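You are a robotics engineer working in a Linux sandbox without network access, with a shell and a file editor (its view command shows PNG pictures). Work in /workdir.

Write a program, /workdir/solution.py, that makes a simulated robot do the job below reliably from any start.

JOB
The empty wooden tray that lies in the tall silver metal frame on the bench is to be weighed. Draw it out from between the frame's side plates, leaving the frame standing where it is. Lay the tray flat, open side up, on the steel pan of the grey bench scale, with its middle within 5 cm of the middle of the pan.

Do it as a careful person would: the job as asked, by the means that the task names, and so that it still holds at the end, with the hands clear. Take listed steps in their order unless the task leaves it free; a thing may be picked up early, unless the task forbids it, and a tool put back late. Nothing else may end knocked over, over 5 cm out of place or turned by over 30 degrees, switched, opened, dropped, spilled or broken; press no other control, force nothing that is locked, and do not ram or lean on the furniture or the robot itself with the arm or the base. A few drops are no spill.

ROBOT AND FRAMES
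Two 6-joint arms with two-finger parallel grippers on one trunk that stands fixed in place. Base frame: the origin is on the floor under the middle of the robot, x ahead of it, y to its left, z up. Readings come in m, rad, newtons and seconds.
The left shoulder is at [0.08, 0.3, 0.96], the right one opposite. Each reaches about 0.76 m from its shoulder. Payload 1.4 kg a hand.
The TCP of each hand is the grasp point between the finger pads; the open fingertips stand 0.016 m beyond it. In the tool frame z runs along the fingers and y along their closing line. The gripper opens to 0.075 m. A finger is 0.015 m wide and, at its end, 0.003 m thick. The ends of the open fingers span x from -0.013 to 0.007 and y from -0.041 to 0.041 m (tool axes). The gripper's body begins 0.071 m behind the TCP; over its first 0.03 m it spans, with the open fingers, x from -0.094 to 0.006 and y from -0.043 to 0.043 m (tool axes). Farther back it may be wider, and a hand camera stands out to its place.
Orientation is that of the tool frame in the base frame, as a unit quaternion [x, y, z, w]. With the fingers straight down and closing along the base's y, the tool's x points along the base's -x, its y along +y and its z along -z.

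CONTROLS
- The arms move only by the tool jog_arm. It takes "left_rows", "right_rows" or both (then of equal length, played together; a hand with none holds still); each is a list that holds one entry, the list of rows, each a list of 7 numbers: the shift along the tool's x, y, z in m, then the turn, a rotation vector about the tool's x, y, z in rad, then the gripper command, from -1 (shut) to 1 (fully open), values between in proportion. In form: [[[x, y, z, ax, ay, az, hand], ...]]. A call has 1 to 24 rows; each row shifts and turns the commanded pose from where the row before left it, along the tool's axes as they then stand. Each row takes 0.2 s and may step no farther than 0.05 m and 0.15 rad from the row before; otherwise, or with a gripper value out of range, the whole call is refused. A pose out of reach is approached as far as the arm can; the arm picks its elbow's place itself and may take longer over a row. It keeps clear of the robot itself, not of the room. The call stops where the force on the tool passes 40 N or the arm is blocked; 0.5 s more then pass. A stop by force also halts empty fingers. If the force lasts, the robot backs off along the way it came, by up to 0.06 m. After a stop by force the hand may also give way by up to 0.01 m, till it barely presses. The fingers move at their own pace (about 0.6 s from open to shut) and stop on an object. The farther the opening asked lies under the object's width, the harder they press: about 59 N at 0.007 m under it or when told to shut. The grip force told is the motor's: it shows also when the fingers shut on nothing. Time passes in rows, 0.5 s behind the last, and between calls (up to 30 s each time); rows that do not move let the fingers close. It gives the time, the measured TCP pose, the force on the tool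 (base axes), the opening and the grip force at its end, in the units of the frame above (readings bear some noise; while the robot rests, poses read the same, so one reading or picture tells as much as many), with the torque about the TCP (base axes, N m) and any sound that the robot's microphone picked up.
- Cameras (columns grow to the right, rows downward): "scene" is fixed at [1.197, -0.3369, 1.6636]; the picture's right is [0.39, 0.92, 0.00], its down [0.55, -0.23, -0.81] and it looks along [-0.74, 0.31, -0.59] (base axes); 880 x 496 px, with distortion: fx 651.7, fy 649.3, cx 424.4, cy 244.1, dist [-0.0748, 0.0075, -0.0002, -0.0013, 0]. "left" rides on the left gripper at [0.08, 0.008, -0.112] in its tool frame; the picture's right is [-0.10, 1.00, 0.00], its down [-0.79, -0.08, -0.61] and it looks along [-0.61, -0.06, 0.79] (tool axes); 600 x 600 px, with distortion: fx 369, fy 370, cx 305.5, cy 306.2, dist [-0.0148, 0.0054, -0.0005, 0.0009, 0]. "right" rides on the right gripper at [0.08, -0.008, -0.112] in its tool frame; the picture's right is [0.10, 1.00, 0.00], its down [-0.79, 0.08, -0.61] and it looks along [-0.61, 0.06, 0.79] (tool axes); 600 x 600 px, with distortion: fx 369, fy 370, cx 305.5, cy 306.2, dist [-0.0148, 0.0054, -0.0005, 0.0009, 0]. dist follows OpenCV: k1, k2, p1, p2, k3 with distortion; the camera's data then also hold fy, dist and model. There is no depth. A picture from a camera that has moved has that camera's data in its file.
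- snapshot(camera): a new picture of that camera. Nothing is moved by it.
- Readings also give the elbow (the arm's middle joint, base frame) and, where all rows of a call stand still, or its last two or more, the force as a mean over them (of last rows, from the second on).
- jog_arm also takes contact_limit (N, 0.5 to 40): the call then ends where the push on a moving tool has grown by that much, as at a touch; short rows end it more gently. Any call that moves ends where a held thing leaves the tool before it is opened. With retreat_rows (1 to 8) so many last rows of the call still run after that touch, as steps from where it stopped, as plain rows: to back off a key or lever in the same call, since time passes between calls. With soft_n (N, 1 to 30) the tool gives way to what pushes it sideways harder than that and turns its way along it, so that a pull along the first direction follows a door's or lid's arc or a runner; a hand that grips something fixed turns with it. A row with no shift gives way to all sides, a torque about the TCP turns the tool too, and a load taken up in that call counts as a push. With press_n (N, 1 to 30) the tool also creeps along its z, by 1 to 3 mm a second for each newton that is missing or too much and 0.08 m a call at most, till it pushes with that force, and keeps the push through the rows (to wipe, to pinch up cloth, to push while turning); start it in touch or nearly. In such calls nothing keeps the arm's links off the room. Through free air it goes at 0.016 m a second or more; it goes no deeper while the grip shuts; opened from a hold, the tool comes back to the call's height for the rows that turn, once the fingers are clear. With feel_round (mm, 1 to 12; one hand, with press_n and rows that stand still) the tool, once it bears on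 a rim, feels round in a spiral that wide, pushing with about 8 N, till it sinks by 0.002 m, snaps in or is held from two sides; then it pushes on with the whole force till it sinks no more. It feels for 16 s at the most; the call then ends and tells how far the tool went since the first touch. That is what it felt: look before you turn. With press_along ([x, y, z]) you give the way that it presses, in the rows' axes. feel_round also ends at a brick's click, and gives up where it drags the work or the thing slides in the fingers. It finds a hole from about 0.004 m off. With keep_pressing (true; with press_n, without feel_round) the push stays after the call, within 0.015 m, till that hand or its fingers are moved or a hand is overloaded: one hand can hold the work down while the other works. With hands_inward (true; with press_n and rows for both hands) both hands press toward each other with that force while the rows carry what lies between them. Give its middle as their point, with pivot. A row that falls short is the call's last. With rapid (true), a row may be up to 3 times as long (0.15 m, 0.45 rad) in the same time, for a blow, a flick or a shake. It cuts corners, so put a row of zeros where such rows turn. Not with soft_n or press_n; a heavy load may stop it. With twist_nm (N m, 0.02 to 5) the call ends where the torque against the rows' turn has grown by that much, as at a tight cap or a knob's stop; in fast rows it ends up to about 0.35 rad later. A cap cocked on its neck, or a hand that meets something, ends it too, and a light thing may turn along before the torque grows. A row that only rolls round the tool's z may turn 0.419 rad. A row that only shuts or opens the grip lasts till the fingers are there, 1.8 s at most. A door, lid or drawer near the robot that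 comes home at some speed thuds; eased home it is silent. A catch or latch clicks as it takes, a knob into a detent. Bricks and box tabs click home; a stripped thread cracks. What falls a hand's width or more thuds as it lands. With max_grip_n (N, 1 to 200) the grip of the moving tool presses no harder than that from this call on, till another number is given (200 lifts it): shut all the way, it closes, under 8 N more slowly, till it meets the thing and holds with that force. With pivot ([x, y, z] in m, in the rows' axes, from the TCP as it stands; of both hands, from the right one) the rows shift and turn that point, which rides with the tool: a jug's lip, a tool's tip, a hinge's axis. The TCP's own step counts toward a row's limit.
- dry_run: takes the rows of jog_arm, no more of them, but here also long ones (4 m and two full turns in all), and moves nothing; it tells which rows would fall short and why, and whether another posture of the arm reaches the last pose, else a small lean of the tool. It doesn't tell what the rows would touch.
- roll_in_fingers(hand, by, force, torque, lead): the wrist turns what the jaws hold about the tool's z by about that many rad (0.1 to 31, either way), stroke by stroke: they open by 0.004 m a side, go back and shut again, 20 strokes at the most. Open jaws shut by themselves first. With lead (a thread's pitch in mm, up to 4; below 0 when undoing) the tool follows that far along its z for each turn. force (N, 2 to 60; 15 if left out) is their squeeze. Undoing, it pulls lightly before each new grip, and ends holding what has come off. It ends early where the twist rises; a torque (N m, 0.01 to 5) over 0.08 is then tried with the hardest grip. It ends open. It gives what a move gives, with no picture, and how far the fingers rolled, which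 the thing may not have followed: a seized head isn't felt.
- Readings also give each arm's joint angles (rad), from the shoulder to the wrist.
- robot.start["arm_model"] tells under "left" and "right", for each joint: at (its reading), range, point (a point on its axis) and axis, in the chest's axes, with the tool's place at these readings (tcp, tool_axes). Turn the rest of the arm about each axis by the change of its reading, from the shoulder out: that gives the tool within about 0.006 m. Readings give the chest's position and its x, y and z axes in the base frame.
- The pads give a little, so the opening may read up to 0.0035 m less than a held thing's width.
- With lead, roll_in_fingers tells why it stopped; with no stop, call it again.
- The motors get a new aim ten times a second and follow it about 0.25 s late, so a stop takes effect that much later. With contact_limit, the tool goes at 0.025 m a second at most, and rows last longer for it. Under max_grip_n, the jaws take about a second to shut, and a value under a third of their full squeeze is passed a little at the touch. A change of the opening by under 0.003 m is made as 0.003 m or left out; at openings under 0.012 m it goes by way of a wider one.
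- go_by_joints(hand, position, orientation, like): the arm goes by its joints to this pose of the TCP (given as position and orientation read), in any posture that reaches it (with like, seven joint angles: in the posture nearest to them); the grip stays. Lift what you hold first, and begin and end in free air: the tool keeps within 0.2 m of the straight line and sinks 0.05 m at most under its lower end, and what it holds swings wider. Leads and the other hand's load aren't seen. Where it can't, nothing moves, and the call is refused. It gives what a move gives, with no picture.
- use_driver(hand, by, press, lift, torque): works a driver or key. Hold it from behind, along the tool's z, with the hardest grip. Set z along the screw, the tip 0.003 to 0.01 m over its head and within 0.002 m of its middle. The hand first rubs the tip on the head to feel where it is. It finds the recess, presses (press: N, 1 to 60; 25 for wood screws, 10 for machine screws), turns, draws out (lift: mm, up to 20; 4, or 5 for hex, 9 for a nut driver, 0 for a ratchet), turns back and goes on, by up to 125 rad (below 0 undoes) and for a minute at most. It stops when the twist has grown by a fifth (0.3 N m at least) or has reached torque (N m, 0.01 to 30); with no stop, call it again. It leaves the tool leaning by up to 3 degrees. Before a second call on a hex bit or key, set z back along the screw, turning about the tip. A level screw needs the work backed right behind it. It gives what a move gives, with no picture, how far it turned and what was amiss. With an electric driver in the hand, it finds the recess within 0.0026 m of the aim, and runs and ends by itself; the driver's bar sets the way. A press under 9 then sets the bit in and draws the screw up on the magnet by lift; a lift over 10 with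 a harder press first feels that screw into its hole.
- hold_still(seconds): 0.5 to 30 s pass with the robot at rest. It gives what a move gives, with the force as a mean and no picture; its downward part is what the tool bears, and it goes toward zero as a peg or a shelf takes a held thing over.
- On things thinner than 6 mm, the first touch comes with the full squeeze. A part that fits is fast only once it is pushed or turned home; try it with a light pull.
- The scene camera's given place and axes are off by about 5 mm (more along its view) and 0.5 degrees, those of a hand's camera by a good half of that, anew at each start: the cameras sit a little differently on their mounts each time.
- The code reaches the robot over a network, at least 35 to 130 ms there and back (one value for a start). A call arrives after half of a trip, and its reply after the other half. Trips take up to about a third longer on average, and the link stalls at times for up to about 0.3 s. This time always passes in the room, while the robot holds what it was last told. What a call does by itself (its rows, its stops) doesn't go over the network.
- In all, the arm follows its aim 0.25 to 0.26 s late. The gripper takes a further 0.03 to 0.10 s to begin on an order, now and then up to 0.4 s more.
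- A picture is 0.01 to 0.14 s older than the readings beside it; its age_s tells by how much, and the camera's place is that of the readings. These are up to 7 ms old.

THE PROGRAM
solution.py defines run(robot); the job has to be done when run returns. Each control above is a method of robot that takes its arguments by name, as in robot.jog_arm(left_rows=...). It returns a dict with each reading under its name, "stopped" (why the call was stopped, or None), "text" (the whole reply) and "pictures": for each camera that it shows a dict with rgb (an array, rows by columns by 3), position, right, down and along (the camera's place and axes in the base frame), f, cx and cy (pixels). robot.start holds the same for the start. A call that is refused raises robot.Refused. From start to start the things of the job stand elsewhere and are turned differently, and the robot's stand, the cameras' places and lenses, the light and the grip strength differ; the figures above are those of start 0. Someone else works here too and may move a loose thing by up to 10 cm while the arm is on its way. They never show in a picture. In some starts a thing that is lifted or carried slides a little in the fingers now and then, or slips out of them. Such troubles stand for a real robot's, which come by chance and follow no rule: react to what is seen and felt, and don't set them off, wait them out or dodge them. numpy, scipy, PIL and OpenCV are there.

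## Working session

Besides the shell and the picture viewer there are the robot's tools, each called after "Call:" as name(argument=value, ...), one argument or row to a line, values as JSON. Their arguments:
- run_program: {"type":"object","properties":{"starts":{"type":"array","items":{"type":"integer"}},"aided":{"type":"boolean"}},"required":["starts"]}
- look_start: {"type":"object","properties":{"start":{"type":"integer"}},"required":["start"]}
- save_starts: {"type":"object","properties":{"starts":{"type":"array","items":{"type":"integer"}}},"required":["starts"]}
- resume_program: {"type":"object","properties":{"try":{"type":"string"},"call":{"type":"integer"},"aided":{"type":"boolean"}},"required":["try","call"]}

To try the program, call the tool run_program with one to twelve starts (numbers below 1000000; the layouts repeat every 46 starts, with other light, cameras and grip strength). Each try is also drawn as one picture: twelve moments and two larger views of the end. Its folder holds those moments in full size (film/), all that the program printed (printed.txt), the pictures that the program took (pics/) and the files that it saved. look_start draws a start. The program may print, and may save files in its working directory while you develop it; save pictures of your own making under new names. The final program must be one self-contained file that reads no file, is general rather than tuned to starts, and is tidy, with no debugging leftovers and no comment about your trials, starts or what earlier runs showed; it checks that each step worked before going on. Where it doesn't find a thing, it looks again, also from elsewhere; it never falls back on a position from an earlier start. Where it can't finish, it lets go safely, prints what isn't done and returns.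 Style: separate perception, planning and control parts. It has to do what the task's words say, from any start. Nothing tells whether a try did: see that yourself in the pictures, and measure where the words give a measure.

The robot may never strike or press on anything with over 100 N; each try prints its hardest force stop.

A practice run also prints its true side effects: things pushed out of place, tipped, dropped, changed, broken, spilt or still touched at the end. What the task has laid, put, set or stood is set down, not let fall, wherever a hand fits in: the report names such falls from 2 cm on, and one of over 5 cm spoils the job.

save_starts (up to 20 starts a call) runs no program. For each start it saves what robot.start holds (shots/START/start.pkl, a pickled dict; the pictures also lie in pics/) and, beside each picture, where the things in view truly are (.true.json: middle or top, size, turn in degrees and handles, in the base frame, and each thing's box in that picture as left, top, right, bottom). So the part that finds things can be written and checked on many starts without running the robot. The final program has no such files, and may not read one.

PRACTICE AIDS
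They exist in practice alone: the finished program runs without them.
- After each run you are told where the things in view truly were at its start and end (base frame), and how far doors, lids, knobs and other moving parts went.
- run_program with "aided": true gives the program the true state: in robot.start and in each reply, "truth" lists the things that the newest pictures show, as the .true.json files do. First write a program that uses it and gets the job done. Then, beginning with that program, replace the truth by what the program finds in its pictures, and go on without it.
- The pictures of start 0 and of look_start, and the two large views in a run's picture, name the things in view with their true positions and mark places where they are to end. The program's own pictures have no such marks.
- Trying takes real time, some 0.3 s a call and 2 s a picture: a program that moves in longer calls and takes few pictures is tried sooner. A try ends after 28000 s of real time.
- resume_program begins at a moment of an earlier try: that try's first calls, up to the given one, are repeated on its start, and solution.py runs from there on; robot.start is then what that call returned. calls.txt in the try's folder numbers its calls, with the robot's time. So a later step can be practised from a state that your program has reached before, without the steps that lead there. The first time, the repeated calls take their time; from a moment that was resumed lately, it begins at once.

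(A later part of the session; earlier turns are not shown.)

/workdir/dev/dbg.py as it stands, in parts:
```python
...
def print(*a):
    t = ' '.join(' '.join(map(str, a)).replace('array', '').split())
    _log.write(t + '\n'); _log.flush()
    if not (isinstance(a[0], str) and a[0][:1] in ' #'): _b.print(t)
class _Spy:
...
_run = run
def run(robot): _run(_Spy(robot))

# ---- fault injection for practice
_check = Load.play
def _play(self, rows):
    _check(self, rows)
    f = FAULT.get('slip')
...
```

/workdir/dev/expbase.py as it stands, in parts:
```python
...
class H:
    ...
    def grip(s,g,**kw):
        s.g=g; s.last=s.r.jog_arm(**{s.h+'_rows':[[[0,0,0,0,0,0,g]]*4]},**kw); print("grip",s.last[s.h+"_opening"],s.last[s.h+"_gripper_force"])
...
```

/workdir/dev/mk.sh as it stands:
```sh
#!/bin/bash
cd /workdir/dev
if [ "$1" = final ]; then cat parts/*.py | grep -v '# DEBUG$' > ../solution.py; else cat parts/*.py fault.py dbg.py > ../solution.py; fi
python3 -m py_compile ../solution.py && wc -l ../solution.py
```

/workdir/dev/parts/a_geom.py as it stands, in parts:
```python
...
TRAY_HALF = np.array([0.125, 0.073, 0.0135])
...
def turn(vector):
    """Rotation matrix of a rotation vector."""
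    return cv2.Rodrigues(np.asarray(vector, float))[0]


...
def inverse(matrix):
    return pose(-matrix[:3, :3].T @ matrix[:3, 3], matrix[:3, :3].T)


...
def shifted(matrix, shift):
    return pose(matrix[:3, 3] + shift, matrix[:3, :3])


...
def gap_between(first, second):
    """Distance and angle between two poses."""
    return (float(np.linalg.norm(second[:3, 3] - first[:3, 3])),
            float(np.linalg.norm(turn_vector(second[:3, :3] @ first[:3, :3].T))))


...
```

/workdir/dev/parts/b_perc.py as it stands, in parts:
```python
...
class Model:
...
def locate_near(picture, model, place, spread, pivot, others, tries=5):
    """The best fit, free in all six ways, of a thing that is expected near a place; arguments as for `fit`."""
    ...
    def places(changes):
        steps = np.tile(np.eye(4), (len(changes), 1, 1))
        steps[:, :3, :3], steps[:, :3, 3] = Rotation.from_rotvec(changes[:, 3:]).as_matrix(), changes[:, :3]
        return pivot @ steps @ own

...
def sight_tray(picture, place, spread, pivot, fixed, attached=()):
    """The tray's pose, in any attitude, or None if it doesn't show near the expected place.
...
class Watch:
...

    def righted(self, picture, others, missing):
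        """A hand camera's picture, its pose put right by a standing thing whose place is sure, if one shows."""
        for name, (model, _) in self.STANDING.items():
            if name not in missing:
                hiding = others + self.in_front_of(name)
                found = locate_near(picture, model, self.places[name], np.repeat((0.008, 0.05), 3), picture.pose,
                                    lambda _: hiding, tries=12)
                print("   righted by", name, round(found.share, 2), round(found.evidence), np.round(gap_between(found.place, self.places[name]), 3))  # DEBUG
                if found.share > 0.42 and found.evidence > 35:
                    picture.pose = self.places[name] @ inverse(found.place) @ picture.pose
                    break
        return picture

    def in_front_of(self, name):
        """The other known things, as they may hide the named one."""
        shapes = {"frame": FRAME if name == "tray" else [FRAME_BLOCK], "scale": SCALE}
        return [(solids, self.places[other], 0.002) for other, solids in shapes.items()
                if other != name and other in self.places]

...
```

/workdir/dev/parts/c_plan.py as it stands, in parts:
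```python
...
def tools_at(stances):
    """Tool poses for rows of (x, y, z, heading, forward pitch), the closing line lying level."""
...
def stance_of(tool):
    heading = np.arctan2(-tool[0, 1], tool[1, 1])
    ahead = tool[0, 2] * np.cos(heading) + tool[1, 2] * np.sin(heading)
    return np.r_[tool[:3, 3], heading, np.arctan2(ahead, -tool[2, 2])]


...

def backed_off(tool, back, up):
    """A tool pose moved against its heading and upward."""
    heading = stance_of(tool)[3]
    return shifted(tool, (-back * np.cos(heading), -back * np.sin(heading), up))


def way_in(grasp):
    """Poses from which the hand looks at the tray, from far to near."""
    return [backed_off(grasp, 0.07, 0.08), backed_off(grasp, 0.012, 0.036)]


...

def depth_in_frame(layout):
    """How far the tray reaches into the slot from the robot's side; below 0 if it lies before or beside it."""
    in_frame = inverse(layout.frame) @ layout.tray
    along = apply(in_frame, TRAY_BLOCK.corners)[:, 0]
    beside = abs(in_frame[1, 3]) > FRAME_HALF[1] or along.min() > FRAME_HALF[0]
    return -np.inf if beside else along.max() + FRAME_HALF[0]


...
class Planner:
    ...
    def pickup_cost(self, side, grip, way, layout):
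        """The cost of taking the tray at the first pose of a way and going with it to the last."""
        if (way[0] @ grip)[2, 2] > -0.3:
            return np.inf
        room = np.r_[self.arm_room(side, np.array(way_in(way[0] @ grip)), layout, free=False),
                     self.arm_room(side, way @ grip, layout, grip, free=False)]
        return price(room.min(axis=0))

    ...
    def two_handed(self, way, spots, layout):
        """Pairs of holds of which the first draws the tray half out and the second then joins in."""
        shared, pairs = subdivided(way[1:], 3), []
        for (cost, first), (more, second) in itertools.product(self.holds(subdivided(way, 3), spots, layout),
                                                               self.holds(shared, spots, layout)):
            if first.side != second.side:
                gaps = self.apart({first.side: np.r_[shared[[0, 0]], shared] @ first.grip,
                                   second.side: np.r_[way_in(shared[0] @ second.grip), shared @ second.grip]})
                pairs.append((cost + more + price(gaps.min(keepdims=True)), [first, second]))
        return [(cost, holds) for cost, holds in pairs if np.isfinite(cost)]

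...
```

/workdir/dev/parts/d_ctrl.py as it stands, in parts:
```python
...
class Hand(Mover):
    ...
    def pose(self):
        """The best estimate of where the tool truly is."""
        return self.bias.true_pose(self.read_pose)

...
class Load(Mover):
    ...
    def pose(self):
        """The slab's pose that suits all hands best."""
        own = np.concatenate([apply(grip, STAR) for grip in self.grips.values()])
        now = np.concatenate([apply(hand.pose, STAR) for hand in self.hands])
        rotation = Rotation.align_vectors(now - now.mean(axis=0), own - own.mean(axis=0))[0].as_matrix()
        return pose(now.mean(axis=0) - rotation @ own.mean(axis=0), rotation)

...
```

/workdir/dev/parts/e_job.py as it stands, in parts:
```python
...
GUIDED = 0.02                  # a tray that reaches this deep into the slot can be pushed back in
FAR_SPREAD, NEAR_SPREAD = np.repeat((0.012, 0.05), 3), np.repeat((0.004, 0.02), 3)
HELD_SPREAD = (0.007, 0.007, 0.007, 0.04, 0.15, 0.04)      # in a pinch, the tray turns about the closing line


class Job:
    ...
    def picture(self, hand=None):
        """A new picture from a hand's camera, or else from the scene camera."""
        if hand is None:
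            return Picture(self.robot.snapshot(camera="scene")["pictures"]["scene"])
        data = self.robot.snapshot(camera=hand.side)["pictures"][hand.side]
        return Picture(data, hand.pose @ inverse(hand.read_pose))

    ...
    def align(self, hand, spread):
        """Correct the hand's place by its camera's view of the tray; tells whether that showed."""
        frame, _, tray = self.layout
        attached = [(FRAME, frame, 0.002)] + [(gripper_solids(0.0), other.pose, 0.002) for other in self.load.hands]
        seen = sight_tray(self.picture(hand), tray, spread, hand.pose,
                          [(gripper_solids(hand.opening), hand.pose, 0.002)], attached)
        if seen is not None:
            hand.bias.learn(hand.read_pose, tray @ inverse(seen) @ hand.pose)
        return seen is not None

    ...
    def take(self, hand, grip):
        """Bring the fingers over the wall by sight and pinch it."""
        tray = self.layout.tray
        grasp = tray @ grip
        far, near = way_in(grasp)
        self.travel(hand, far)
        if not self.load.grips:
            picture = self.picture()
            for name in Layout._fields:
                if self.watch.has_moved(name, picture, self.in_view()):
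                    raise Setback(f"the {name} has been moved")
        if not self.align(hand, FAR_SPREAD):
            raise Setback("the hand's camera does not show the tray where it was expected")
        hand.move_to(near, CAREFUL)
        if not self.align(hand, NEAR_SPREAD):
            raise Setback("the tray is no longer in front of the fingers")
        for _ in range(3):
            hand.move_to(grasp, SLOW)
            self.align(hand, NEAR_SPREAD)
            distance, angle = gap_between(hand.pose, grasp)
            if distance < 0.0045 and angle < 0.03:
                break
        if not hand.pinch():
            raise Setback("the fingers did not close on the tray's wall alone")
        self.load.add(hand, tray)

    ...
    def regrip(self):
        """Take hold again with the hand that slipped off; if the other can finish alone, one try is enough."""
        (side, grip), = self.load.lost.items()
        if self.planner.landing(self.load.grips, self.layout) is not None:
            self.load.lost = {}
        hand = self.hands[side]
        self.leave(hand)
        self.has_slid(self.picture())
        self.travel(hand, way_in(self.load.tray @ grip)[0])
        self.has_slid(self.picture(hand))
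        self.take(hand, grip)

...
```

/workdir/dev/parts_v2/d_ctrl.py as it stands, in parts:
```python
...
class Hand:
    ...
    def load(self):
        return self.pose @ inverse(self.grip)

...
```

```bash
cd /workdir/dev; python3 - <<'EOF'
p='parts/c_plan.py'
s=open(p).read()
old=s[s.index('def backed_off'):s.index('def depth_in_frame')]
s=s.replace(old,'''def way_in(tray, grip):
    """Tool poses from which a hand looks at the tray: one that shows all of it, and one just over the grip."""
    *_, heading, pitch = stance_of(grip)
    forward, point = turn((0, 0, heading))[:, 0], grip[:3, 3]
    behind = np.abs(forward) @ TRAY_HALF + forward @ point
    far = [*(point - (0.06 + behind / 2) * forward + (0, 0, 0.08)), heading, min(pitch, 1.05 - 4.2 * behind)]
    near = [*(point - 0.012 * forward + (0, 0, 0.036)), heading, pitch]
    return tray @ tools_at([far, near])


def way_clear(tool):
    """Where an opened hand is off the tray's wall."""
    return shifted(tool, turn((0, 0, stance_of(tool)[3])) @ (-0.004, 0, 0.045))


''')
s=s.replace("np.array(way_in(way[0] @ grip))","way_in(way[0], grip)")
s=s.replace("way_in(shared[0] @ second.grip)","way_in(shared[0], second.grip)")
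open(p,'w').write(s)
p='parts/e_job.py'
s=open(p).read()
s=s.replace("far, near = way_in(grasp)","far, near = way_in(tray, grip)")
s=s.replace("way_in(self.load.tray @ grip)[0]","way_in(self.load.tray, grip)[0]")
s=s.replace('''FAR_SPREAD, NEAR_SPREAD = np.repeat((0.012, 0.05), 3), np.repeat((0.004, 0.02), 3)
HELD_SPREAD = (0.007, 0.007, 0.007, 0.04, 0.15, 0.04)      # in a pinch, the tray turns about the closing line
''','''
# How far the tray may be off its supposed pose: shifts in m, then turns in rad.
FAR_SPREAD = (0.012, 0.012, 0.012, 0.05, 0.05, 0.05)
NEAR_SPREAD = (0.004, 0.004, 0.0015, 0.02, 0.02, 0.02)     # camera's axes; from close by, depth hardly shows
HELD_SPREAD = (0.007, 0.007, 0.007, 0.04, 0.15, 0.04)      # tool's axes; a pinch gives about its closing line
''')
s=s.replace('''        seen = sight_tray(self.picture(hand), tray, spread, hand.pose,
''','''        picture = self.picture(hand)
        seen = sight_tray(picture, tray, spread, pose(hand.pose[:3, 3], picture.pose[:3, :3]),
''')
open(p,'w').write(s)
EOF
./mk.sh; cp o3.txt o5.txt; cp o4.txt o6.txt; export OMP_NUM_THREADS=1 OPENBLAS_NUM_THREADS=1; (timeout 550 python3 t5.py $(seq 0 2 33) > o3.txt 2>&1 &  timeout 550 python3 t5.py $(seq 1 2 33) > o4.txt 2>&1; wait); diff <(sort -n o5.txt o6.txt | sed 's/ route.*//') <(sort -n o3.txt o4.txt| sed 's/ route.*//') | grep '^[<>]' | cut -c1-160
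```

```text
1656 ../solution.py
< 3 [0.481 0.02 ] r(-10,-7 h-0 p55) l(-5,7 h-0 p25) yaw 20 [-89. -59.] r off, then [-8.  0.] 0 | pull  |
< 4 [0.517 0.07 ] r(-10,-7 h-0 p52) l(0,7 h-0 p49) yaw 30 [-135.  -98.] r off, then [-8.  0.] 0 | pull  |
> 3 [0.481 0.02 ] r(-10,-7 h-0 p55) l(0,7 h-0 p52) yaw 20 [-89. -59.] r off, then [-8.  0.] 0 | pull  |
> 4 [0.517 0.07 ] r(-12,-5 h90 p55) l(-5,7 h-0 p38) yaw 0 [-135.  -98.] r off, then [-8.  0.] 0 | pull  |
< 13 [0.518 0.02 ] r(-10,-7 h-0 p55) l(-5,7 h-0 p25) yaw 30 [-91. -56.] r off, then [-8.  0.] 0 | pull  |
> 13 [0.518 0.02 ] l(-10,7 h-0 p49) r(-12,-5 h90 p52) yaw 0 [ -89. -102.] r off, then [-8.  0.] 0 | pull  |
< 15 [ 0.605 -0.18 ] r(-10,-7 h-0 p55) l(0,7 h-0 p49) yaw 10 [-20.  -9.]  | pull r.upper:11 |
> 15 [ 0.605 -0.18 ] r(-10,-7 h-0 p52) l(-12,5 h-90 p38) yaw 20 [-20.  -9.]  | pull r.upper:8 r.tR:20 |
< 20 [ 0.537 -0.03 ] r(-10,-7 h-0 p55) l(-5,7 h-0 p25) yaw 20 [-55. -52.] r off, then [-8.  0.] 0 | pull  |
> 20 [ 0.537 -0.03 ] r(-10,-7 h-0 p55) l(-5,7 h-0 p38) yaw 20 [-55. -52.] r off, then [-8.  0.] 0 | pull  |
< 25 [0.508 0.07 ] r(-10,-7 h-0 p55) l(-5,7 h-0 p25) yaw 30 [-110.  -81.] r off, then [-8.  0.] 0 | pull  |
> 25 [0.508 0.07 ] l(-10,7 h-0 p49) r(-12,-5 h90 p52) yaw 0 [-133.  -99.] r off, then [-8.  0.] 0 | pull  |
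< 33 [0.511 0.07 ] r(-10,-7 h-0 p55) l(-5,7 h-0 p25) yaw 30 [-110.  -80.] r off, then [-8.  0.] 0 | pull  |
> 33 [0.511 0.07 ] r(-12,-5 h90 p52) l(-5,7 h-0 p38) yaw 0 [-134.  -99.] r off, then [-8.  0.] 0 | pull  |
```

```bash
cd /workdir/dev; cat > fault.py <<'EOF'
FAULT = {'slip': {'when': lambda load: len(load.grips) == 2 and load.pose[2, 3] > 0.925, 'side': 'left', 'droop': (3, 3)}}
EOF
./mk.sh; cat > lg.sh <<'EOF'
#!/bin/bash
# lg.sh RUN from-pattern count : compact log
grep -v "tray fit\|^route\|^option" /workdir/runs/$1/dbg.txt | sed -E 's/ F \[[^]]*\]//g; s/ t=[0-9.]+//; s/out of reach, approached as far as the arm can//' | awk -v p="$2" '$0~p{f=1} f' | head -${3:-80} | cut -c1-${4:-170}
EOF
chmod +x lg.sh
```

```text
1656 ../solution.py
```

Call:
run_program(
  starts=[0],
  aided=true,
)

```text
start 0: the program ran to its end; ended at 222 s after 109 calls; force stops 0; side effects: none; picture: runs/024_start0/film.png
truly, at the start (base frame, m): empty wooden tray middle [0.507, 0.07, 0.897], turned -90.0 degrees; bench scale pan top [0.567, 0.4, 0.985], turned -90.0 degrees; bench scale tare button middle [0.373, 0.34, 0.944], slid to -0.0 (shut 0.0, open 0.002); bench scale middle [0.547, 0.4, 1.06], turned -90.0 degrees; metal frame middle [0.507, 0.07, 1.045], turned -90.0 degrees; brass cartridge middle [0.569, -0.41, 0.893], turned 3.0 degrees; brass cartridge middle [0.591, -0.41, 0.893], turned 3.0 degrees; brass cartridge middle [0.612, -0.41, 0.893], turned 3.0 degrees; brass cartridge middle [0.634, -0.41, 0.893], turned 3.0 degrees; brass cartridge middle [0.569, -0.21, 0.893], turned 3.0 degrees; brass cartridge middle [0.655, -0.41, 0.893], turned 3.0 degrees
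truly, at the end (base frame, m): empty wooden tray middle [0.578, 0.388, 0.998], turned -88.0 degrees; bench scale pan top [0.567, 0.4, 0.985], turned -90.0 degrees; bench scale tare button middle [0.373, 0.34, 0.944], slid to -0.0 (shut 0.0, open 0.002); bench scale middle [0.547, 0.4, 1.06], turned -90.0 degrees; brass cartridge middle [0.569, -0.41, 0.893], turned 3.0 degrees; brass cartridge middle [0.591, -0.41, 0.893], turned 3.0 degrees; brass cartridge middle [0.612, -0.41, 0.893], turned 3.0 degrees
truly, parts that move: bench scale tare button slides from 0 (shut) to 2 (open) mm: -0 at the start, -0 to -0 on the way, -0 at the end; right bench drawer slides from 0 (shut) to 360 (open) mm: 0 at the start, 0 to 0 on the way, 0 at the end
INJECT left (3, 3)
Setback: the left hand slipped off the tray.
Done: the tray lies on the pan.
```

```bash
cd /workdir/dev; ./lg.sh 024_start0 INJECT 100 150
```

```text
INJECT left (3, 3)
#51 l4 [0.249 0.139 0.946 0.028 0.703] o 0.0335 0
#52 l3 [0.249 0.141 0.971 0.03 0.705] o 0.0335 0
#53 l4 [0.249 0.142 0.971 0.033 0.707] o 0.0 46
#54 r3 [0.186 0.024 0.934 1.598 0.956] o 0.0078 6
#55 r3 [0.185 0.024 0.933 1.598 0.949] o 0.0055 59
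Setback: the left hand slipped off the tray.
#56 l4 [0.249 0.142 0.972 0.034 0.709] o 0.0339 0
#57 snap scene tray [0.3, 0.067, 0.921] -90.0 5
sight 0.71 84 [0.293 0.077 0.917] [-2. 0.3 1. ] [ 2. 3. -7.7]
#58 l1 [0.229 0.142 0.991 0.09 0.655] o 0.0339 0
#59 l1 [0.208 0.135 0.996 0.078 0.649] o 0.0339 0
#60 l1 [0.181 0.137 1.002 0.075 0.685] o 0.0339 0
#61 l2 [0.148 0.136 1.014 0.03 0.689] o 0.0339 0
#62 snap left tray [0.3, 0.067, 0.921] -90.0 5
sight 0.87 173 [0.282 0.072 0.908] [-3.7 3. 0.7] [ -9.7 -1.8 -17.3]
slid [0. 0. 0.014] [-5.2 3.4 0.2]
#63 snap left tray [0.3, 0.067, 0.921] -90.0 5
sight 0.81 188 [0.28 0.073 0.908] [ 0.2 0.4 -0. ] [-1.4 0.2 0.8]
#64 l5 [0.226 0.132 0.964 0.041 0.658] o 0.0339 0
#65 l1 [0.223 0.133 0.954 0.044 0.626] o 0.0339 0
#66 snap left tray [0.3, 0.067, 0.921] -90.0 5
sight 0.73 146 [0.286 0.072 0.916] [ 0.1 -1. -0.1] [4.7 0.1 9. ]
#67 l4 [0.238 0.127 0.927 0.048 0.653] o 0.0339 0
#68 l1 [0.238 0.128 0.926 0.042 0.65 ] o 0.0339 0
#69 snap left tray [0.302, 0.062, 0.916] -90.0 6
sight 0.81 150 [0.285 0.068 0.905] [-0.2 0. -0.3] [1.8 0.6 1. ]
#70 l4 [0.238 0.128 0.925 0.04 0.649] o 0.0035 59
#71 l5 [0.236 0.128 0.96 0.038 0.633] o 0.0035 59 r5 [0.184 0.019 0.968 1.586 0.917] o 0.0055 59
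#72 l1 [0.238 0.128 0.964 0.034 0.64 ] o 0.0035 59 r1 [0.186 0.019 0.972 1.586 0.913] o 0.0055 59
landing [0.397 0.279 0.998] 0.0 0.025
#73 l3 [ 0.203 0.148 0.995 -0.009 0.713] o 0.0035 59 r3 [0.149 0.041 0.999 1.549 0.911] o 0.0055 59
load [0.247 0.092 0.981] [-5.2 -0.8 0.4] aim [0.246 0.092 0.969]
#74 l2 [0.192 0.174 1.017 0.01 0.678] o 0.0035 59 r2 [0.139 0.065 1.023 1.563 0.911] o 0.0055 58
load [0.236 0.118 1.002] [-5.3 1.1 1. ] aim [0.236 0.121 0.983]
#75 snap scene tray [0.254, 0.107, 1.011] -92.0 7
sight 0.93 87 [0.24 0.119 1.003] [-0.9 -1.5 -2.3] [3.9 0.9 1.2]
scale moved by [-0. -0. -0.1]
#76 l9 [0.225 0.304 1.108 0.395 0.709] o 0.0035 59 r9 [0.21 0.172 1.118 1.952 0.909] o 0.0055 59
load [0.289 0.264 1.097] [-6.8 -1.6 20.2] aim [0.296 0.268 1.074]
#77 snap scene tray [0.303, 0.259, 1.105] -69.0 9
sight 0.78 153 [0.29 0.27 1.099] [-0.3 -1.5 0.2] [1.9 5.7 1.9]
scale moved by [ 0.1 -0.1 -0.1]
#78 l7 [0.334 0.331 1.063 0.06 0.646] o 0.0035 59 r7 [0.281 0.212 1.077 1.612 0.908] o 0.0055 59
load [0.378 0.272 1.047] [-6. 4.8 2.7] aim [0.381 0.267 1.038]
#79 snap scene tray [0.394, 0.26, 1.053] -88.0 9
sight 0.86 94 [0.379 0.272 1.046] [-2. -0.6 -0.2] [ 1. 0.3 -0.4]
scale moved by [ 0. 0.5 -0.3]
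#80 r4 [0.287 0.228 1.094 1.622 0.992] o 0.0335 0
landing [0.553 0.404 0.998] 0.0 0.028
#81 l3 [0.362 0.364 1.063 0.023 0.611] o 0.0035 59
load [0.404 0.307 1.043] [-4.3 5.6 -1.1] aim [0.406 0.308 1.038]
#82 l3 [ 0.405 0.391 1.073 -0.004 0.65 ] o 0.0035 59
load [0.445 0.333 1.055] [-5.2 3.6 -2.5] aim [0.445 0.333 1.041]
#83 snap scene tray [0.461, 0.314, 1.06] -91.0 8
sight 0.84 158 [0.445 0.329 1.051] [-1. 0.9 1. ] [-0.2 -3.8 -4.1]
scale moved by [ 0. 0.6 -0.4]
#84 l4 [ 0.464 0.421 1.076 -0.046 0.656] o 0.0035 59
load [0.502 0.361 1.058] [-5. 3.6 -4.9] aim [0.5 0.362 1.039]
#85 snap scene tray [0.519, 0.341, 1.063] -94.0 8
sight 0.77 195 [0.502 0.357 1.053] [-1. 1. 1.] [ 0.1 -4.2 -5.3]
scale moved by [-0.4 0.8 -1.1]
#86 l2 [0.494 0.444 1.072 0.028 0.654] o 0.0035 59
load [0.537 0.388 1.054] [-5.4 3.2 -0.6] aim [0.537 0.392 1.038]
#87 snap scene tray [0.554, 0.369, 1.059] -89.0 8
sight 0.68 154 [0.539 0.385 1.051] [-0.4 0.9 0.9] [ 1.9 -3. -3.7]
scale moved by [-0.3 0.3 -0.8]
#88 l1 [0.493 0.447 1.071 0.049 0.646] o 0.0035 60
#89 l4 [0.506 0.46 1.045 0.065 0.626] o 0.0035 59
#90 l2 [0.509 0.462 1.035 0.063 0.63 ] o 0.0035 59
#91 l3 [0.513 0.464 1.031 0.06 0.643] o 0.0035 59
#92 l3 [0.516 0.465 1.028 0.056 0.66 ] o 0.0035 59
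#93 l3 [0.516 0.465 1.025 0.05 0.673] o 0.0035 59
#94 l3 [0.518 0.466 1.02 0.047 0.688] o 0.0035 59
#95 l3 [0.518 0.465 1.016 0.041 0.696] o 0.0035 59
#96 l3 [0.518 0.466 1.016 0.042 0.707] o 0.0035 59
#97 l3 [0.518 0.464 1.015 0.041 0.717] o 0.0035 59
borne [ 0. 10.2 13.9 17.1 20.4 25.2 28.7 29.3 29.8]
#98 l4 [0.516 0.464 1.021 0.045 0.688] o 0.0035 59
#99 l4 [0.516 0.464 1.022 0.044 0.688] o 0.0335 0
#100 l5 [0.512 0.462 1.067 0.046 0.688] o 0.0335 0
#101 l3 [0.447 0.483 1.067 0.282 0.609] o 0.0335 0
#102 l3 [0.389 0.496 1.074 0.517 0.561] o 0.0335 0
#103 l3 [0.325 0.512 1.07 0.695 0.479] o 0.0335 0
#104 l3 [0.244 0.52 1.071 0.883 0.438] o 0.0335 0
#105 r7 [0.279 0.045 1.098 1.019 0.892] o 0.0335 0
#106 r7 [ 0.265 -0.146 1.084 0.374 0.711] o 0.0335 0
#107 r7 [ 0.249 -0.339 1.075 -0.273 0.577] o 0.0335 0
#108 r7 [ 0.25 -0.522 1.072 -0.852 0.433] o 0.0335 0
#109 snap scene tray [0.578, 0.388, 0.998] -88.0 0
tray from pan [ 0.01 -0.009 0.013]
Done: the tray lies on the pan.
```

```bash
cd /workdir/dev; cat > fault.py <<'EOF'
FAULT = {}
FAULTS = {
 (0.68, -0.276): {'slip': {'when': lambda load: load.pose[2, 3] > 0.925, 'droop': (1.5, 6)}},                      # 23
 (0.614, -0.13): {'slip': {'when': lambda load: len(load.grips) == 2 and load.pose[2, 3] > 0.925, 'side': 'left', 'droop': (1.5, 6)}},   # 7
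 (0.546, -0.03): {'slip': {'when': lambda load: len(load.grips) == 2 and load.pose[2, 3] > 1.0, 'side': 'right'}},   # 18
 (0.587, -0.13): {'blind': ('scale',)},   # 12
 (0.537, -0.03): {'blind': ('tray',)},   # 20
}
EOF
python3 - <<'EOF'
s=open('dbg.py').read()
s=s.replace("def run(robot): _run(_Spy(robot))","""def run(robot):
    for t in robot.start.get('truth', []):
        if t['name'] == 'empty wooden tray':
            for k, f in globals().get('FAULTS', {}).items():
                if np.allclose(k, t['centre'][:2], atol=0.0012): FAULT.update(f)
    _run(_Spy(robot))""")
open('dbg.py','w').write(s)
EOF
./mk.sh
```

```text
1668 ../solution.py
```

Call:
run_program(
  starts=[23,7,18,12,20],
  aided=true,
)

```text
start 23: the program ran to its end; ended at 177 s after 81 calls; force stops 0; side effects: none; picture: runs/025_start23/film.png
truly, at the start (base frame, m): empty wooden tray middle [0.68, -0.276, 0.897], turned -90.0 degrees; bench scale pan top [0.74, 0.054, 0.985], turned -90.0 degrees; left bench drawer middle [0.549, 0.4, 0.752], slid to 0.0 (shut 0.0, open 0.36); right bench drawer middle [0.549, -0.5, 0.752], slid to 0.0 (shut 0.0, open 0.36); bench scale tare button middle [0.546, -0.006, 0.944], slid to -0.0 (shut 0.0, open 0.002); metal frame middle [0.68, -0.276, 1.045], turned -90.0 degrees
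truly, at the end (base frame, m): empty wooden tray middle [0.709, 0.041, 0.998], turned -81.0 degrees; bench scale pan top [0.74, 0.054, 0.985], turned -90.0 degrees; right bench drawer middle [0.549, -0.5, 0.752], slid to 0.0 (shut 0.0, open 0.36)
truly, parts that move: left bench drawer slides from 0 (shut) to 360 (open) mm: 0 at the start, 0 to 0 on the way, 0 at the end; right bench drawer slides from 0 (shut) to 360 (open) mm: 0 at the start, 0 to 0 on the way, 0 at the end; bench scale tare button slides from 0 (shut) to 2 (open) mm: -0 at the start, -0 to -0 on the way, -0 at the end
INJECT None (1.5, 6)
Done: the tray lies on the pan.

start 7: the program ran to its end; ended at 236 s after 117 calls; force stops 0; side effects: none; picture: runs/025_start7/film.png
truly, at the start (base frame, m): empty wooden tray middle [0.614, -0.13, 0.897], turned -90.0 degrees; bench scale pan top [0.674, 0.2, 0.985], turned -90.0 degrees; bench scale tare button middle [0.48, 0.14, 0.944], slid to -0.0 (shut 0.0, open 0.002); right bench drawer middle [0.449, -0.3, 0.752], slid to 0.0 (shut 0.0, open 0.36); bench scale middle [0.654, 0.2, 1.06], turned -90.0 degrees; left bench drawer middle [0.449, 0.6, 0.752], slid to 0.0 (shut 0.0, open 0.36)
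truly, at the end (base frame, m): empty wooden tray middle [0.661, 0.203, 0.998], turned -81.0 degrees; bench scale pan top [0.674, 0.2, 0.985], turned -90.0 degrees; right bench drawer middle [0.449, -0.3, 0.752], slid to 0.0 (shut 0.0, open 0.36)
truly, parts that move: bench scale tare button slides from 0 (shut) to 2 (open) mm: -0 at the start, -0 to -0 on the way, -0 at the end; right bench drawer slides from 0 (shut) to 360 (open) mm: 0 at the start, 0 to 0 on the way, 0 at the end; left bench drawer slides from 0 (shut) to 360 (open) mm: 0 at the start, 0 to 0 on the way, 0 at the end
INJECT left (1.5, 6)
Setback: the left hand slipped off the tray.
Done: the tray lies on the pan.

start 18: the program ran to its end; ended at 229 s after 115 calls; force stops 0; side effects: none; picture: runs/025_start18/film.png
truly, at the start (base frame, m): empty wooden tray middle [0.546, -0.03, 0.897], turned -90.0 degrees; bench scale pan top [0.606, 0.3, 0.985], turned -90.0 degrees; bench scale tare button middle [0.412, 0.24, 0.944], slid to -0.0 (shut 0.0, open 0.002); bench scale middle [0.586, 0.3, 1.06], turned -90.0 degrees; brass cartridge middle [0.608, -0.51, 0.893], turned 3.0 degrees; metal frame middle [0.546, -0.03, 1.045], turned -90.0 degrees; brass cartridge middle [0.63, -0.51, 0.893], turned 3.0 degrees; brass cartridge middle [0.608, -0.31, 0.893], turned 3.0 degrees; right bench drawer middle [0.449, -0.2, 0.752], slid to 0.0 (shut 0.0, open 0.36); brass cartridge middle [0.651, -0.51, 0.893], turned 3.0 degrees
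truly, at the end (base frame, m): empty wooden tray middle [0.598, 0.299, 0.998], turned -90.0 degrees; bench scale pan top [0.606, 0.3, 0.985], turned -90.0 degrees; bench scale tare button middle [0.412, 0.24, 0.944], slid to -0.0 (shut 0.0, open 0.002); brass cartridge middle [0.608, -0.51, 0.893], turned 3.0 degrees; brass cartridge middle [0.63, -0.51, 0.893], turned 3.0 degrees; bench scale middle [0.586, 0.3, 1.06], turned -90.0 degrees; brass cartridge middle [0.651, -0.51, 0.893], turned 3.0 degrees; brass cartridge middle [0.608, -0.31, 0.893], turned 3.0 degrees
truly, parts that move: bench scale tare button slides from 0 (shut) to 2 (open) mm: -0 at the start, -0 to -0 on the way, -0 at the end; right bench drawer slides from 0 (shut) to 360 (open) mm: 0 at the start, 0 to 0 on the way, 0 at the end; left bench drawer slides from 0 (shut) to 360 (open) mm: 0 at the start, 0 to 0 on the way, 0 at the end
INJECT right None
Setback: the right hand slipped off the tray.
Done: the tray lies on the pan.

start 12: the program ran to its end; ended at 230 s after 107 calls; force stops 0; side effects: none; picture: runs/025_start12/film.png
truly, at the start (base frame, m): empty wooden tray middle [0.587, -0.13, 0.897], turned -90.0 degrees; bench scale pan top [0.647, 0.2, 0.985], turned -90.0 degrees; bench scale tare button middle [0.453, 0.14, 0.944], slid to -0.0 (shut 0.0, open 0.002); right bench drawer middle [0.549, -0.3, 0.752], slid to 0.0 (shut 0.0, open 0.36); bench scale middle [0.627, 0.2, 1.06], turned -90.0 degrees; brass cartridge middle [0.649, -0.41, 0.893], turned 3.0 degrees; brass cartridge middle [0.671, -0.41, 0.893], turned 3.0 degrees; brass cartridge middle [0.692, -0.41, 0.893], turned 3.0 degrees; metal frame middle [0.587, -0.13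, 1.045], turned -90.0 degrees; left bench drawer middle [0.549, 0.6, 0.752], slid to 0.0 (shut 0.0, open 0.36); brass cartridge middle [0.714, -0.41, 0.893], turned 3.0 degrees; brass cartridge middle [0.735, -0.41, 0.893], turned 3.0 degrees
truly, at the end (base frame, m): empty wooden tray middle [0.679, 0.187, 0.998], turned -92.0 degrees; bench scale pan top [0.647, 0.2, 0.985], turned -90.0 degrees; bench scale tare button middle [0.453, 0.14, 0.944], slid to -0.0 (shut 0.0, open 0.002)
truly, parts that move: bench scale tare button slides from 0 (shut) to 2 (open) mm: -0 at the start, -0 to -0 on the way, -0 at the end; right bench drawer slides from 0 (shut) to 360 (open) mm: 0 at the start, 0 to 0 on the way, 0 at the end; left bench drawer slides from 0 (shut) to 360 (open) mm: 0 at the start, 0 to 0 on the way, 0 at the end
Done: the tray lies on the pan.

start 20: the program ran to its end; ended at 342 s after 132 calls; force stops 0; side effects: none; picture: runs/025_start20/film.png
truly, at the start (base frame, m): empty wooden tray middle [0.537, -0.03, 0.897], turned -90.0 degrees; bench scale pan top [0.597, 0.3, 0.985], turned -90.0 degrees; bench scale tare button middle [0.403, 0.24, 0.944], slid to -0.0 (shut 0.0, open 0.002); right bench drawer middle [0.549, -0.2, 0.752], slid to 0.0 (shut 0.0, open 0.36); brass cartridge middle [0.599, -0.31, 0.893], turned 3.0 degrees; brass cartridge middle [0.621, -0.31, 0.893], turned 3.0 degrees; bench scale middle [0.577, 0.3, 1.06], turned -90.0 degrees; brass cartridge middle [0.642, -0.31, 0.893], turned 3.0 degrees; brass cartridge middle [0.664, -0.31, 0.893], turned 3.0 degrees; brass cartridge middle [0.621, -0.51, 0.893], turned 3.0 degrees; brass cartridge middle [0.599, -0.51, 0.893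], turned 3.0 degrees; brass cartridge middle [0.685, -0.31, 0.893], turned 3.0 degrees; part-filled wooden tray middle [0.707, -0.31, 0.893], turned -90.0 degrees; brass cartridge middle [0.664, -0.51, 0.893], turned 3.0 degrees; brass cartridge middle [0.642, -0.51, 0.893], turned 3.0 degrees; brass cartridge middle [0.729, -0.31, 0.893], turned 3.0 degrees
truly, at the end (base frame, m): empty wooden tray middle [0.588, 0.299, 0.998], turned -91.0 degrees; bench scale pan top [0.597, 0.3, 0.985], turned -90.0 degrees; bench scale tare button middle [0.403, 0.24, 0.944], slid to -0.0 (shut 0.0, open 0.002); brass cartridge middle [0.599, -0.51, 0.893], turned 3.0 degrees; brass cartridge middle [0.621, -0.51, 0.893], turned 3.0 degrees; bench scale middle [0.577, 0.3, 1.06], turned -90.0 degrees; brass cartridge middle [0.642, -0.51, 0.893], turned 3.0 degrees; brass cartridge middle [0.599, -0.31, 0.893], turned 3.0 degrees; brass cartridge middle [0.664, -0.51, 0.893], turned 3.0 degrees
truly, parts that move: bench scale tare button slides from 0 (shut) to 2 (open) mm: -0 at the start, -0 to -0 on the way, -0 at the end; right bench drawer slides from 0 (shut) to 360 (open) mm: 0 at the start, 0 to 0 on the way, 0 at the end; left bench drawer slides from 0 (shut) to 360 (open) mm: 0 at the start, 0 to 0 on the way, 0 at the end
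Setback: neither hand can take the tray and bring it to the pan.
Setback: the hand's camera does not show the tray where it was expected.
Done: the tray lies on the pan.
```

```bash
cd /workdir/dev; ./lg.sh 025_start23 INJECT 42 130 | grep -v "^#[0-9]* r"; echo; ./lg.sh 025_start7 INJECT 60 130 | grep -v "^#[0-9]* [rl]\|scale moved"; for r in 12 20; do echo; grep -n "righted\|tray from\|Setback\|tray fit" ../runs/025_start$r/dbg.txt | cut -c1-120 | tail -24; done
```

```text
INJECT None (1.5, 6)
landing [0.738 0.036 0.998] 0.18 0.024
load [ 0.421 -0.213 1.007] [-1. -2. 9.6] aim [ 0.423 -0.211 1.012]
#42 snap scene tray [0.415, -0.202, 0.991] -81.0 6
sight 0.76 100 [ 0.425 -0.22 0.992] [-2.2 4.4 -0.8] [ 3.3 -6.8 -15. ]
slid [0. 0. 0.009] [-2.6 2.8 0.1]
landing [0.724 0.029 0.998] 0.18 0.032
load [ 0.439 -0.143 1.05 ] [-3.8 1.3 17.3] aim [ 0.442 -0.14 1.038]
#45 snap scene tray [0.429, -0.13, 1.046] -72.0 6
sight 0.88 191 [ 0.437 -0.149 1.047] [-1.4 -0.6 -0.4] [-2.1 -5.3 -3. ]
scale moved by [0.2 0.5 0.1]
load [ 0.481 -0.107 1.072] [-2.9 2.5 23. ] aim [ 0.481 -0.105 1.057]
load [ 0.576 -0.052 1.086] [-4. 3. 21.5] aim [ 0.578 -0.055 1.072]
#48 snap scene tray [0.567, -0.041, 1.081] -68.0 8
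sight 0.8 182 [ 0.569 -0.058 1.078] [-2.7 2.8 1.7] [-7.2 -6. -7.7]
slid [0. 0. 0.022] [-4.8 7.4 0.3]
landing [0.702 0.018 0.998] 0.18 0.027
load [ 0.597 -0.041 1.088] [-6.4 6.9 20. ] aim [ 0.596 -0.04 1.066]
load [ 0.624 -0.02 1.081] [-5.7 6.6 17.3] aim [ 0.625 -0.02 1.057]
#52 snap scene tray [0.624, -0.005, 1.083] -74.0 8
sight 0.73 174 [ 0.628 -0.02 1.08 ] [-0.2 -2.1 -1.2] [ 3.8 -0.7 -1.1]
scale moved by [ 0. 0.8 -0.9]
load [ 0.657 -0.001 1.073] [-5.7 6.6 13.9] aim [ 0.653 -0.001 1.048]
load [0.682 0.019 1.059] [-5.7 7.3 10.9] aim [0.682 0.018 1.038]
#55 snap scene tray [0.681, 0.031, 1.056] -80.0 9
sight 0.71 133 [0.688 0.017 1.048] [-2. 1.4 0.3] [ 6. -1.7 -11.2]
scale moved by [ 0.2 0.5 -0.6]

INJECT left (1.5, 6)
Setback: the left hand slipped off the tray.
#57 snap scene tray [0.401, -0.138, 0.91] -88.0 7
sight 0.77 90 [ 0.385 -0.141 0.916] [-0.6 7.1 1.1] [ -3.3 -6.6 -12.6]
slid [0. 0. 0.015] [-0.3 6.7 0. ]
#62 snap left tray [0.401, -0.138, 0.91] -88.0 7
sight 0.81 135 [ 0.379 -0.139 0.907] [-2.2 1.3 -1.1] [-6.5 2.1 -9.2]
#63 snap left tray [0.401, -0.138, 0.91] -88.0 7
sight 0.81 160 [ 0.379 -0.139 0.908] [-2.3 1.3 -1.1] [-6.5 2. -9.1]
#66 snap left tray [0.401, -0.138, 0.91] -88.0 7
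sight 0.74 150 [ 0.388 -0.143 0.918] [ 0.1 -0.3 0.3] [ 2.2 -1.7 1.1]
#69 snap left tray [0.401, -0.138, 0.91] -88.0 7
sight 0.87 161 [ 0.387 -0.144 0.915] [-0. -0.4 0.1] [ 1.5 -2.5 -1.8]
landing [0.593 0.155 0.998] 0.35 0.025
load [ 0.336 -0.033 1.028] [ 1.3 3.1 -6. ] aim [ 0.336 -0.022 1.009]
#74 snap scene tray [0.355, -0.029, 1.027] -93.0 5
sight 0.77 135 [ 0.332 -0.03 1.043] [-1.8 -7.6 2.3] [-3.6 3. 14.8]
slid [0. 0. 0.01] [-0.1 -4.6 -0. ]
landing [0.616 0.174 0.998] 0.35 0.038
load [0.353 0.004 1.055] [-2.2 -4.2 5.6] aim [ 0.352 -0.001 1.042]
load [0.36 0.039 1.075] [-0.8 -4.2 5.3] aim [0.36 0.043 1.067]
#78 snap scene tray [0.382, 0.039, 1.06] -85.0 3
sight 0.76 166 [0.36 0.032 1.061] [-1.1 7.8 -0.1] [ -0.4 -6.5 -13.9]
slid [0. 0. 0.01] [-1.3 3.7 0. ]
landing [0.616 0.174 0.998] 0.35 0.033
load [0.409 0.073 1.068] [-3.6 4.4 11.2] aim [0.412 0.073 1.06 ]
#81 snap scene tray [0.428, 0.08, 1.065] -81.0 5
sight 0.81 167 [0.408 0.073 1.067] [ 0.5 0.5 -0.8] [-1.3 -0.3 -1.1]
load [0.468 0.098 1.064] [-2.6 3.8 15.2] aim [0.467 0.1 1.054]
#83 snap scene tray [0.486, 0.105, 1.06] -77.0 4
sight 0.71 145 [0.467 0.1 1.063] [ 1.3 1.2 -1.7] [-0.9 1.7 -1.5]
load [0.532 0.137 1.062] [-2.5 3.3 19.7] aim [0.531 0.134 1.049]
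#85 snap scene tray [0.55, 0.144, 1.058] -74.0 3

1:tray fit [ 0.582 -0.139 0.897] 0.66 114 0.83
15:tray fit [ 0.583 -0.138 0.899] 0.66 113 0.84
16:tray fit [ 0.579 -0.138 0.893] 0.65 112 0.83
23:righted by frame 0.61 21 [0.006 0.015]
29:tray from pan [-0.095 -0.327 -0.088]
42:tray fit [ 0.581 -0.139 0.897] 0.68 121 0.84
43:tray fit [0.558 0.319 0.999] 0.23 40 0.05
44:tray fit [ 0.578 -0.138 0.893] 0.65 114 0.84
155:tray fit [ 0.534 -0.162 0.898] 0.14 24 0.0
156:tray fit [0.675 0.181 0.998] 0.84 137 0.81
157:tray fit [0.519 0.316 0.894] 0.38 44 0.0
164:righted by frame 0.66 30 [0.007 0.016]
170:tray from pan [ 0.022 -0.011 0.013]

20:righted by frame 0.58 33 [0.019 0.04 ]
21:righted by scale 0.71 93 [0.03 0.043]
22:tray fit [ 0.553 -0.024 0.898] 0.68 107 0.81
23:tray fit [0.522 0.214 1. ] 0.18 41 0.0
29:tray from pan [-0.031 -0.328 -0.088]
30:Setback: neither hand can take the tray and bring it to the pan.
38:righted by frame 0.61 35 [0.02 0.041]
39:righted by scale 0.73 99 [0.031 0.044]
40:tray fit [ 0.526 -0.03 0.895] 0.79 98 0.93
41:tray fit [0.522 0.213 1. ] 0.18 40 0.0
42:tray fit [ 0.529 -0.032 0.892] 0.91 116 0.94
48:tray from pan [-0.056 -0.337 -0.088]
170:righted by frame 0.62 41 [0.019 0.038]
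171:tray fit [ 0.433 -0.03 0.898] 0.21 35 0.0
172:tray fit [0.593 0.352 1.001] 0.75 116 0.88
173:tray fit [0.442 0.147 0.894] 0.21 29 0.0
179:tray from pan [0.009 0.048 0.013]
195:Setback: the hand's camera does not show the tray where it was expected.
208:righted by frame 0.63 46 [0.019 0.038]
209:tray fit [ 0.433 -0.03 0.898] 0.23 37 0.0
210:tray fit [0.564 0.299 0.993] 0.6 139 0.88
211:tray fit [0.72 0.291 0.893] 0.0 0 nan
217:tray from pan [-0.02 -0.005 0.013]
```

```bash
cd /workdir/dev; python3 - <<'EOF'
p='parts/b_perc.py'
s=open(p).read()
old=s[s.index('    def righted'):s.index('    def in_front_of')]
s=s.replace(old,'''    def righted(self, picture, others, missing):
        """A hand camera's picture, its pose put right by the standing thing of sure place that shows best in it."""
        evidence, correction = 30, np.eye(4)
        for name, (model, _) in self.STANDING.items():
            if name not in missing:
                hiding = others + self.in_front_of(name)
                found = locate_near(picture, model, self.places[name], np.repeat((0.008, 0.05), 3), picture.pose,
                                    lambda _: hiding, tries=12)
                print("   righted by", name, round(found.share, 2), round(found.evidence), np.round(gap_between(found.place, self.places[name]), 3))  # DEBUG
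                if found.share > 0.42 and found.evidence > evidence:
                    evidence, correction = found.evidence, self.places[name] @ inverse(found.place)
        picture.pose = correction @ picture.pose
        return picture

''')
open(p,'w').write(s)
EOF
echo 'FAULT = {}' > fault.py; ./mk.sh
```

```text
1662 ../solution.py
```

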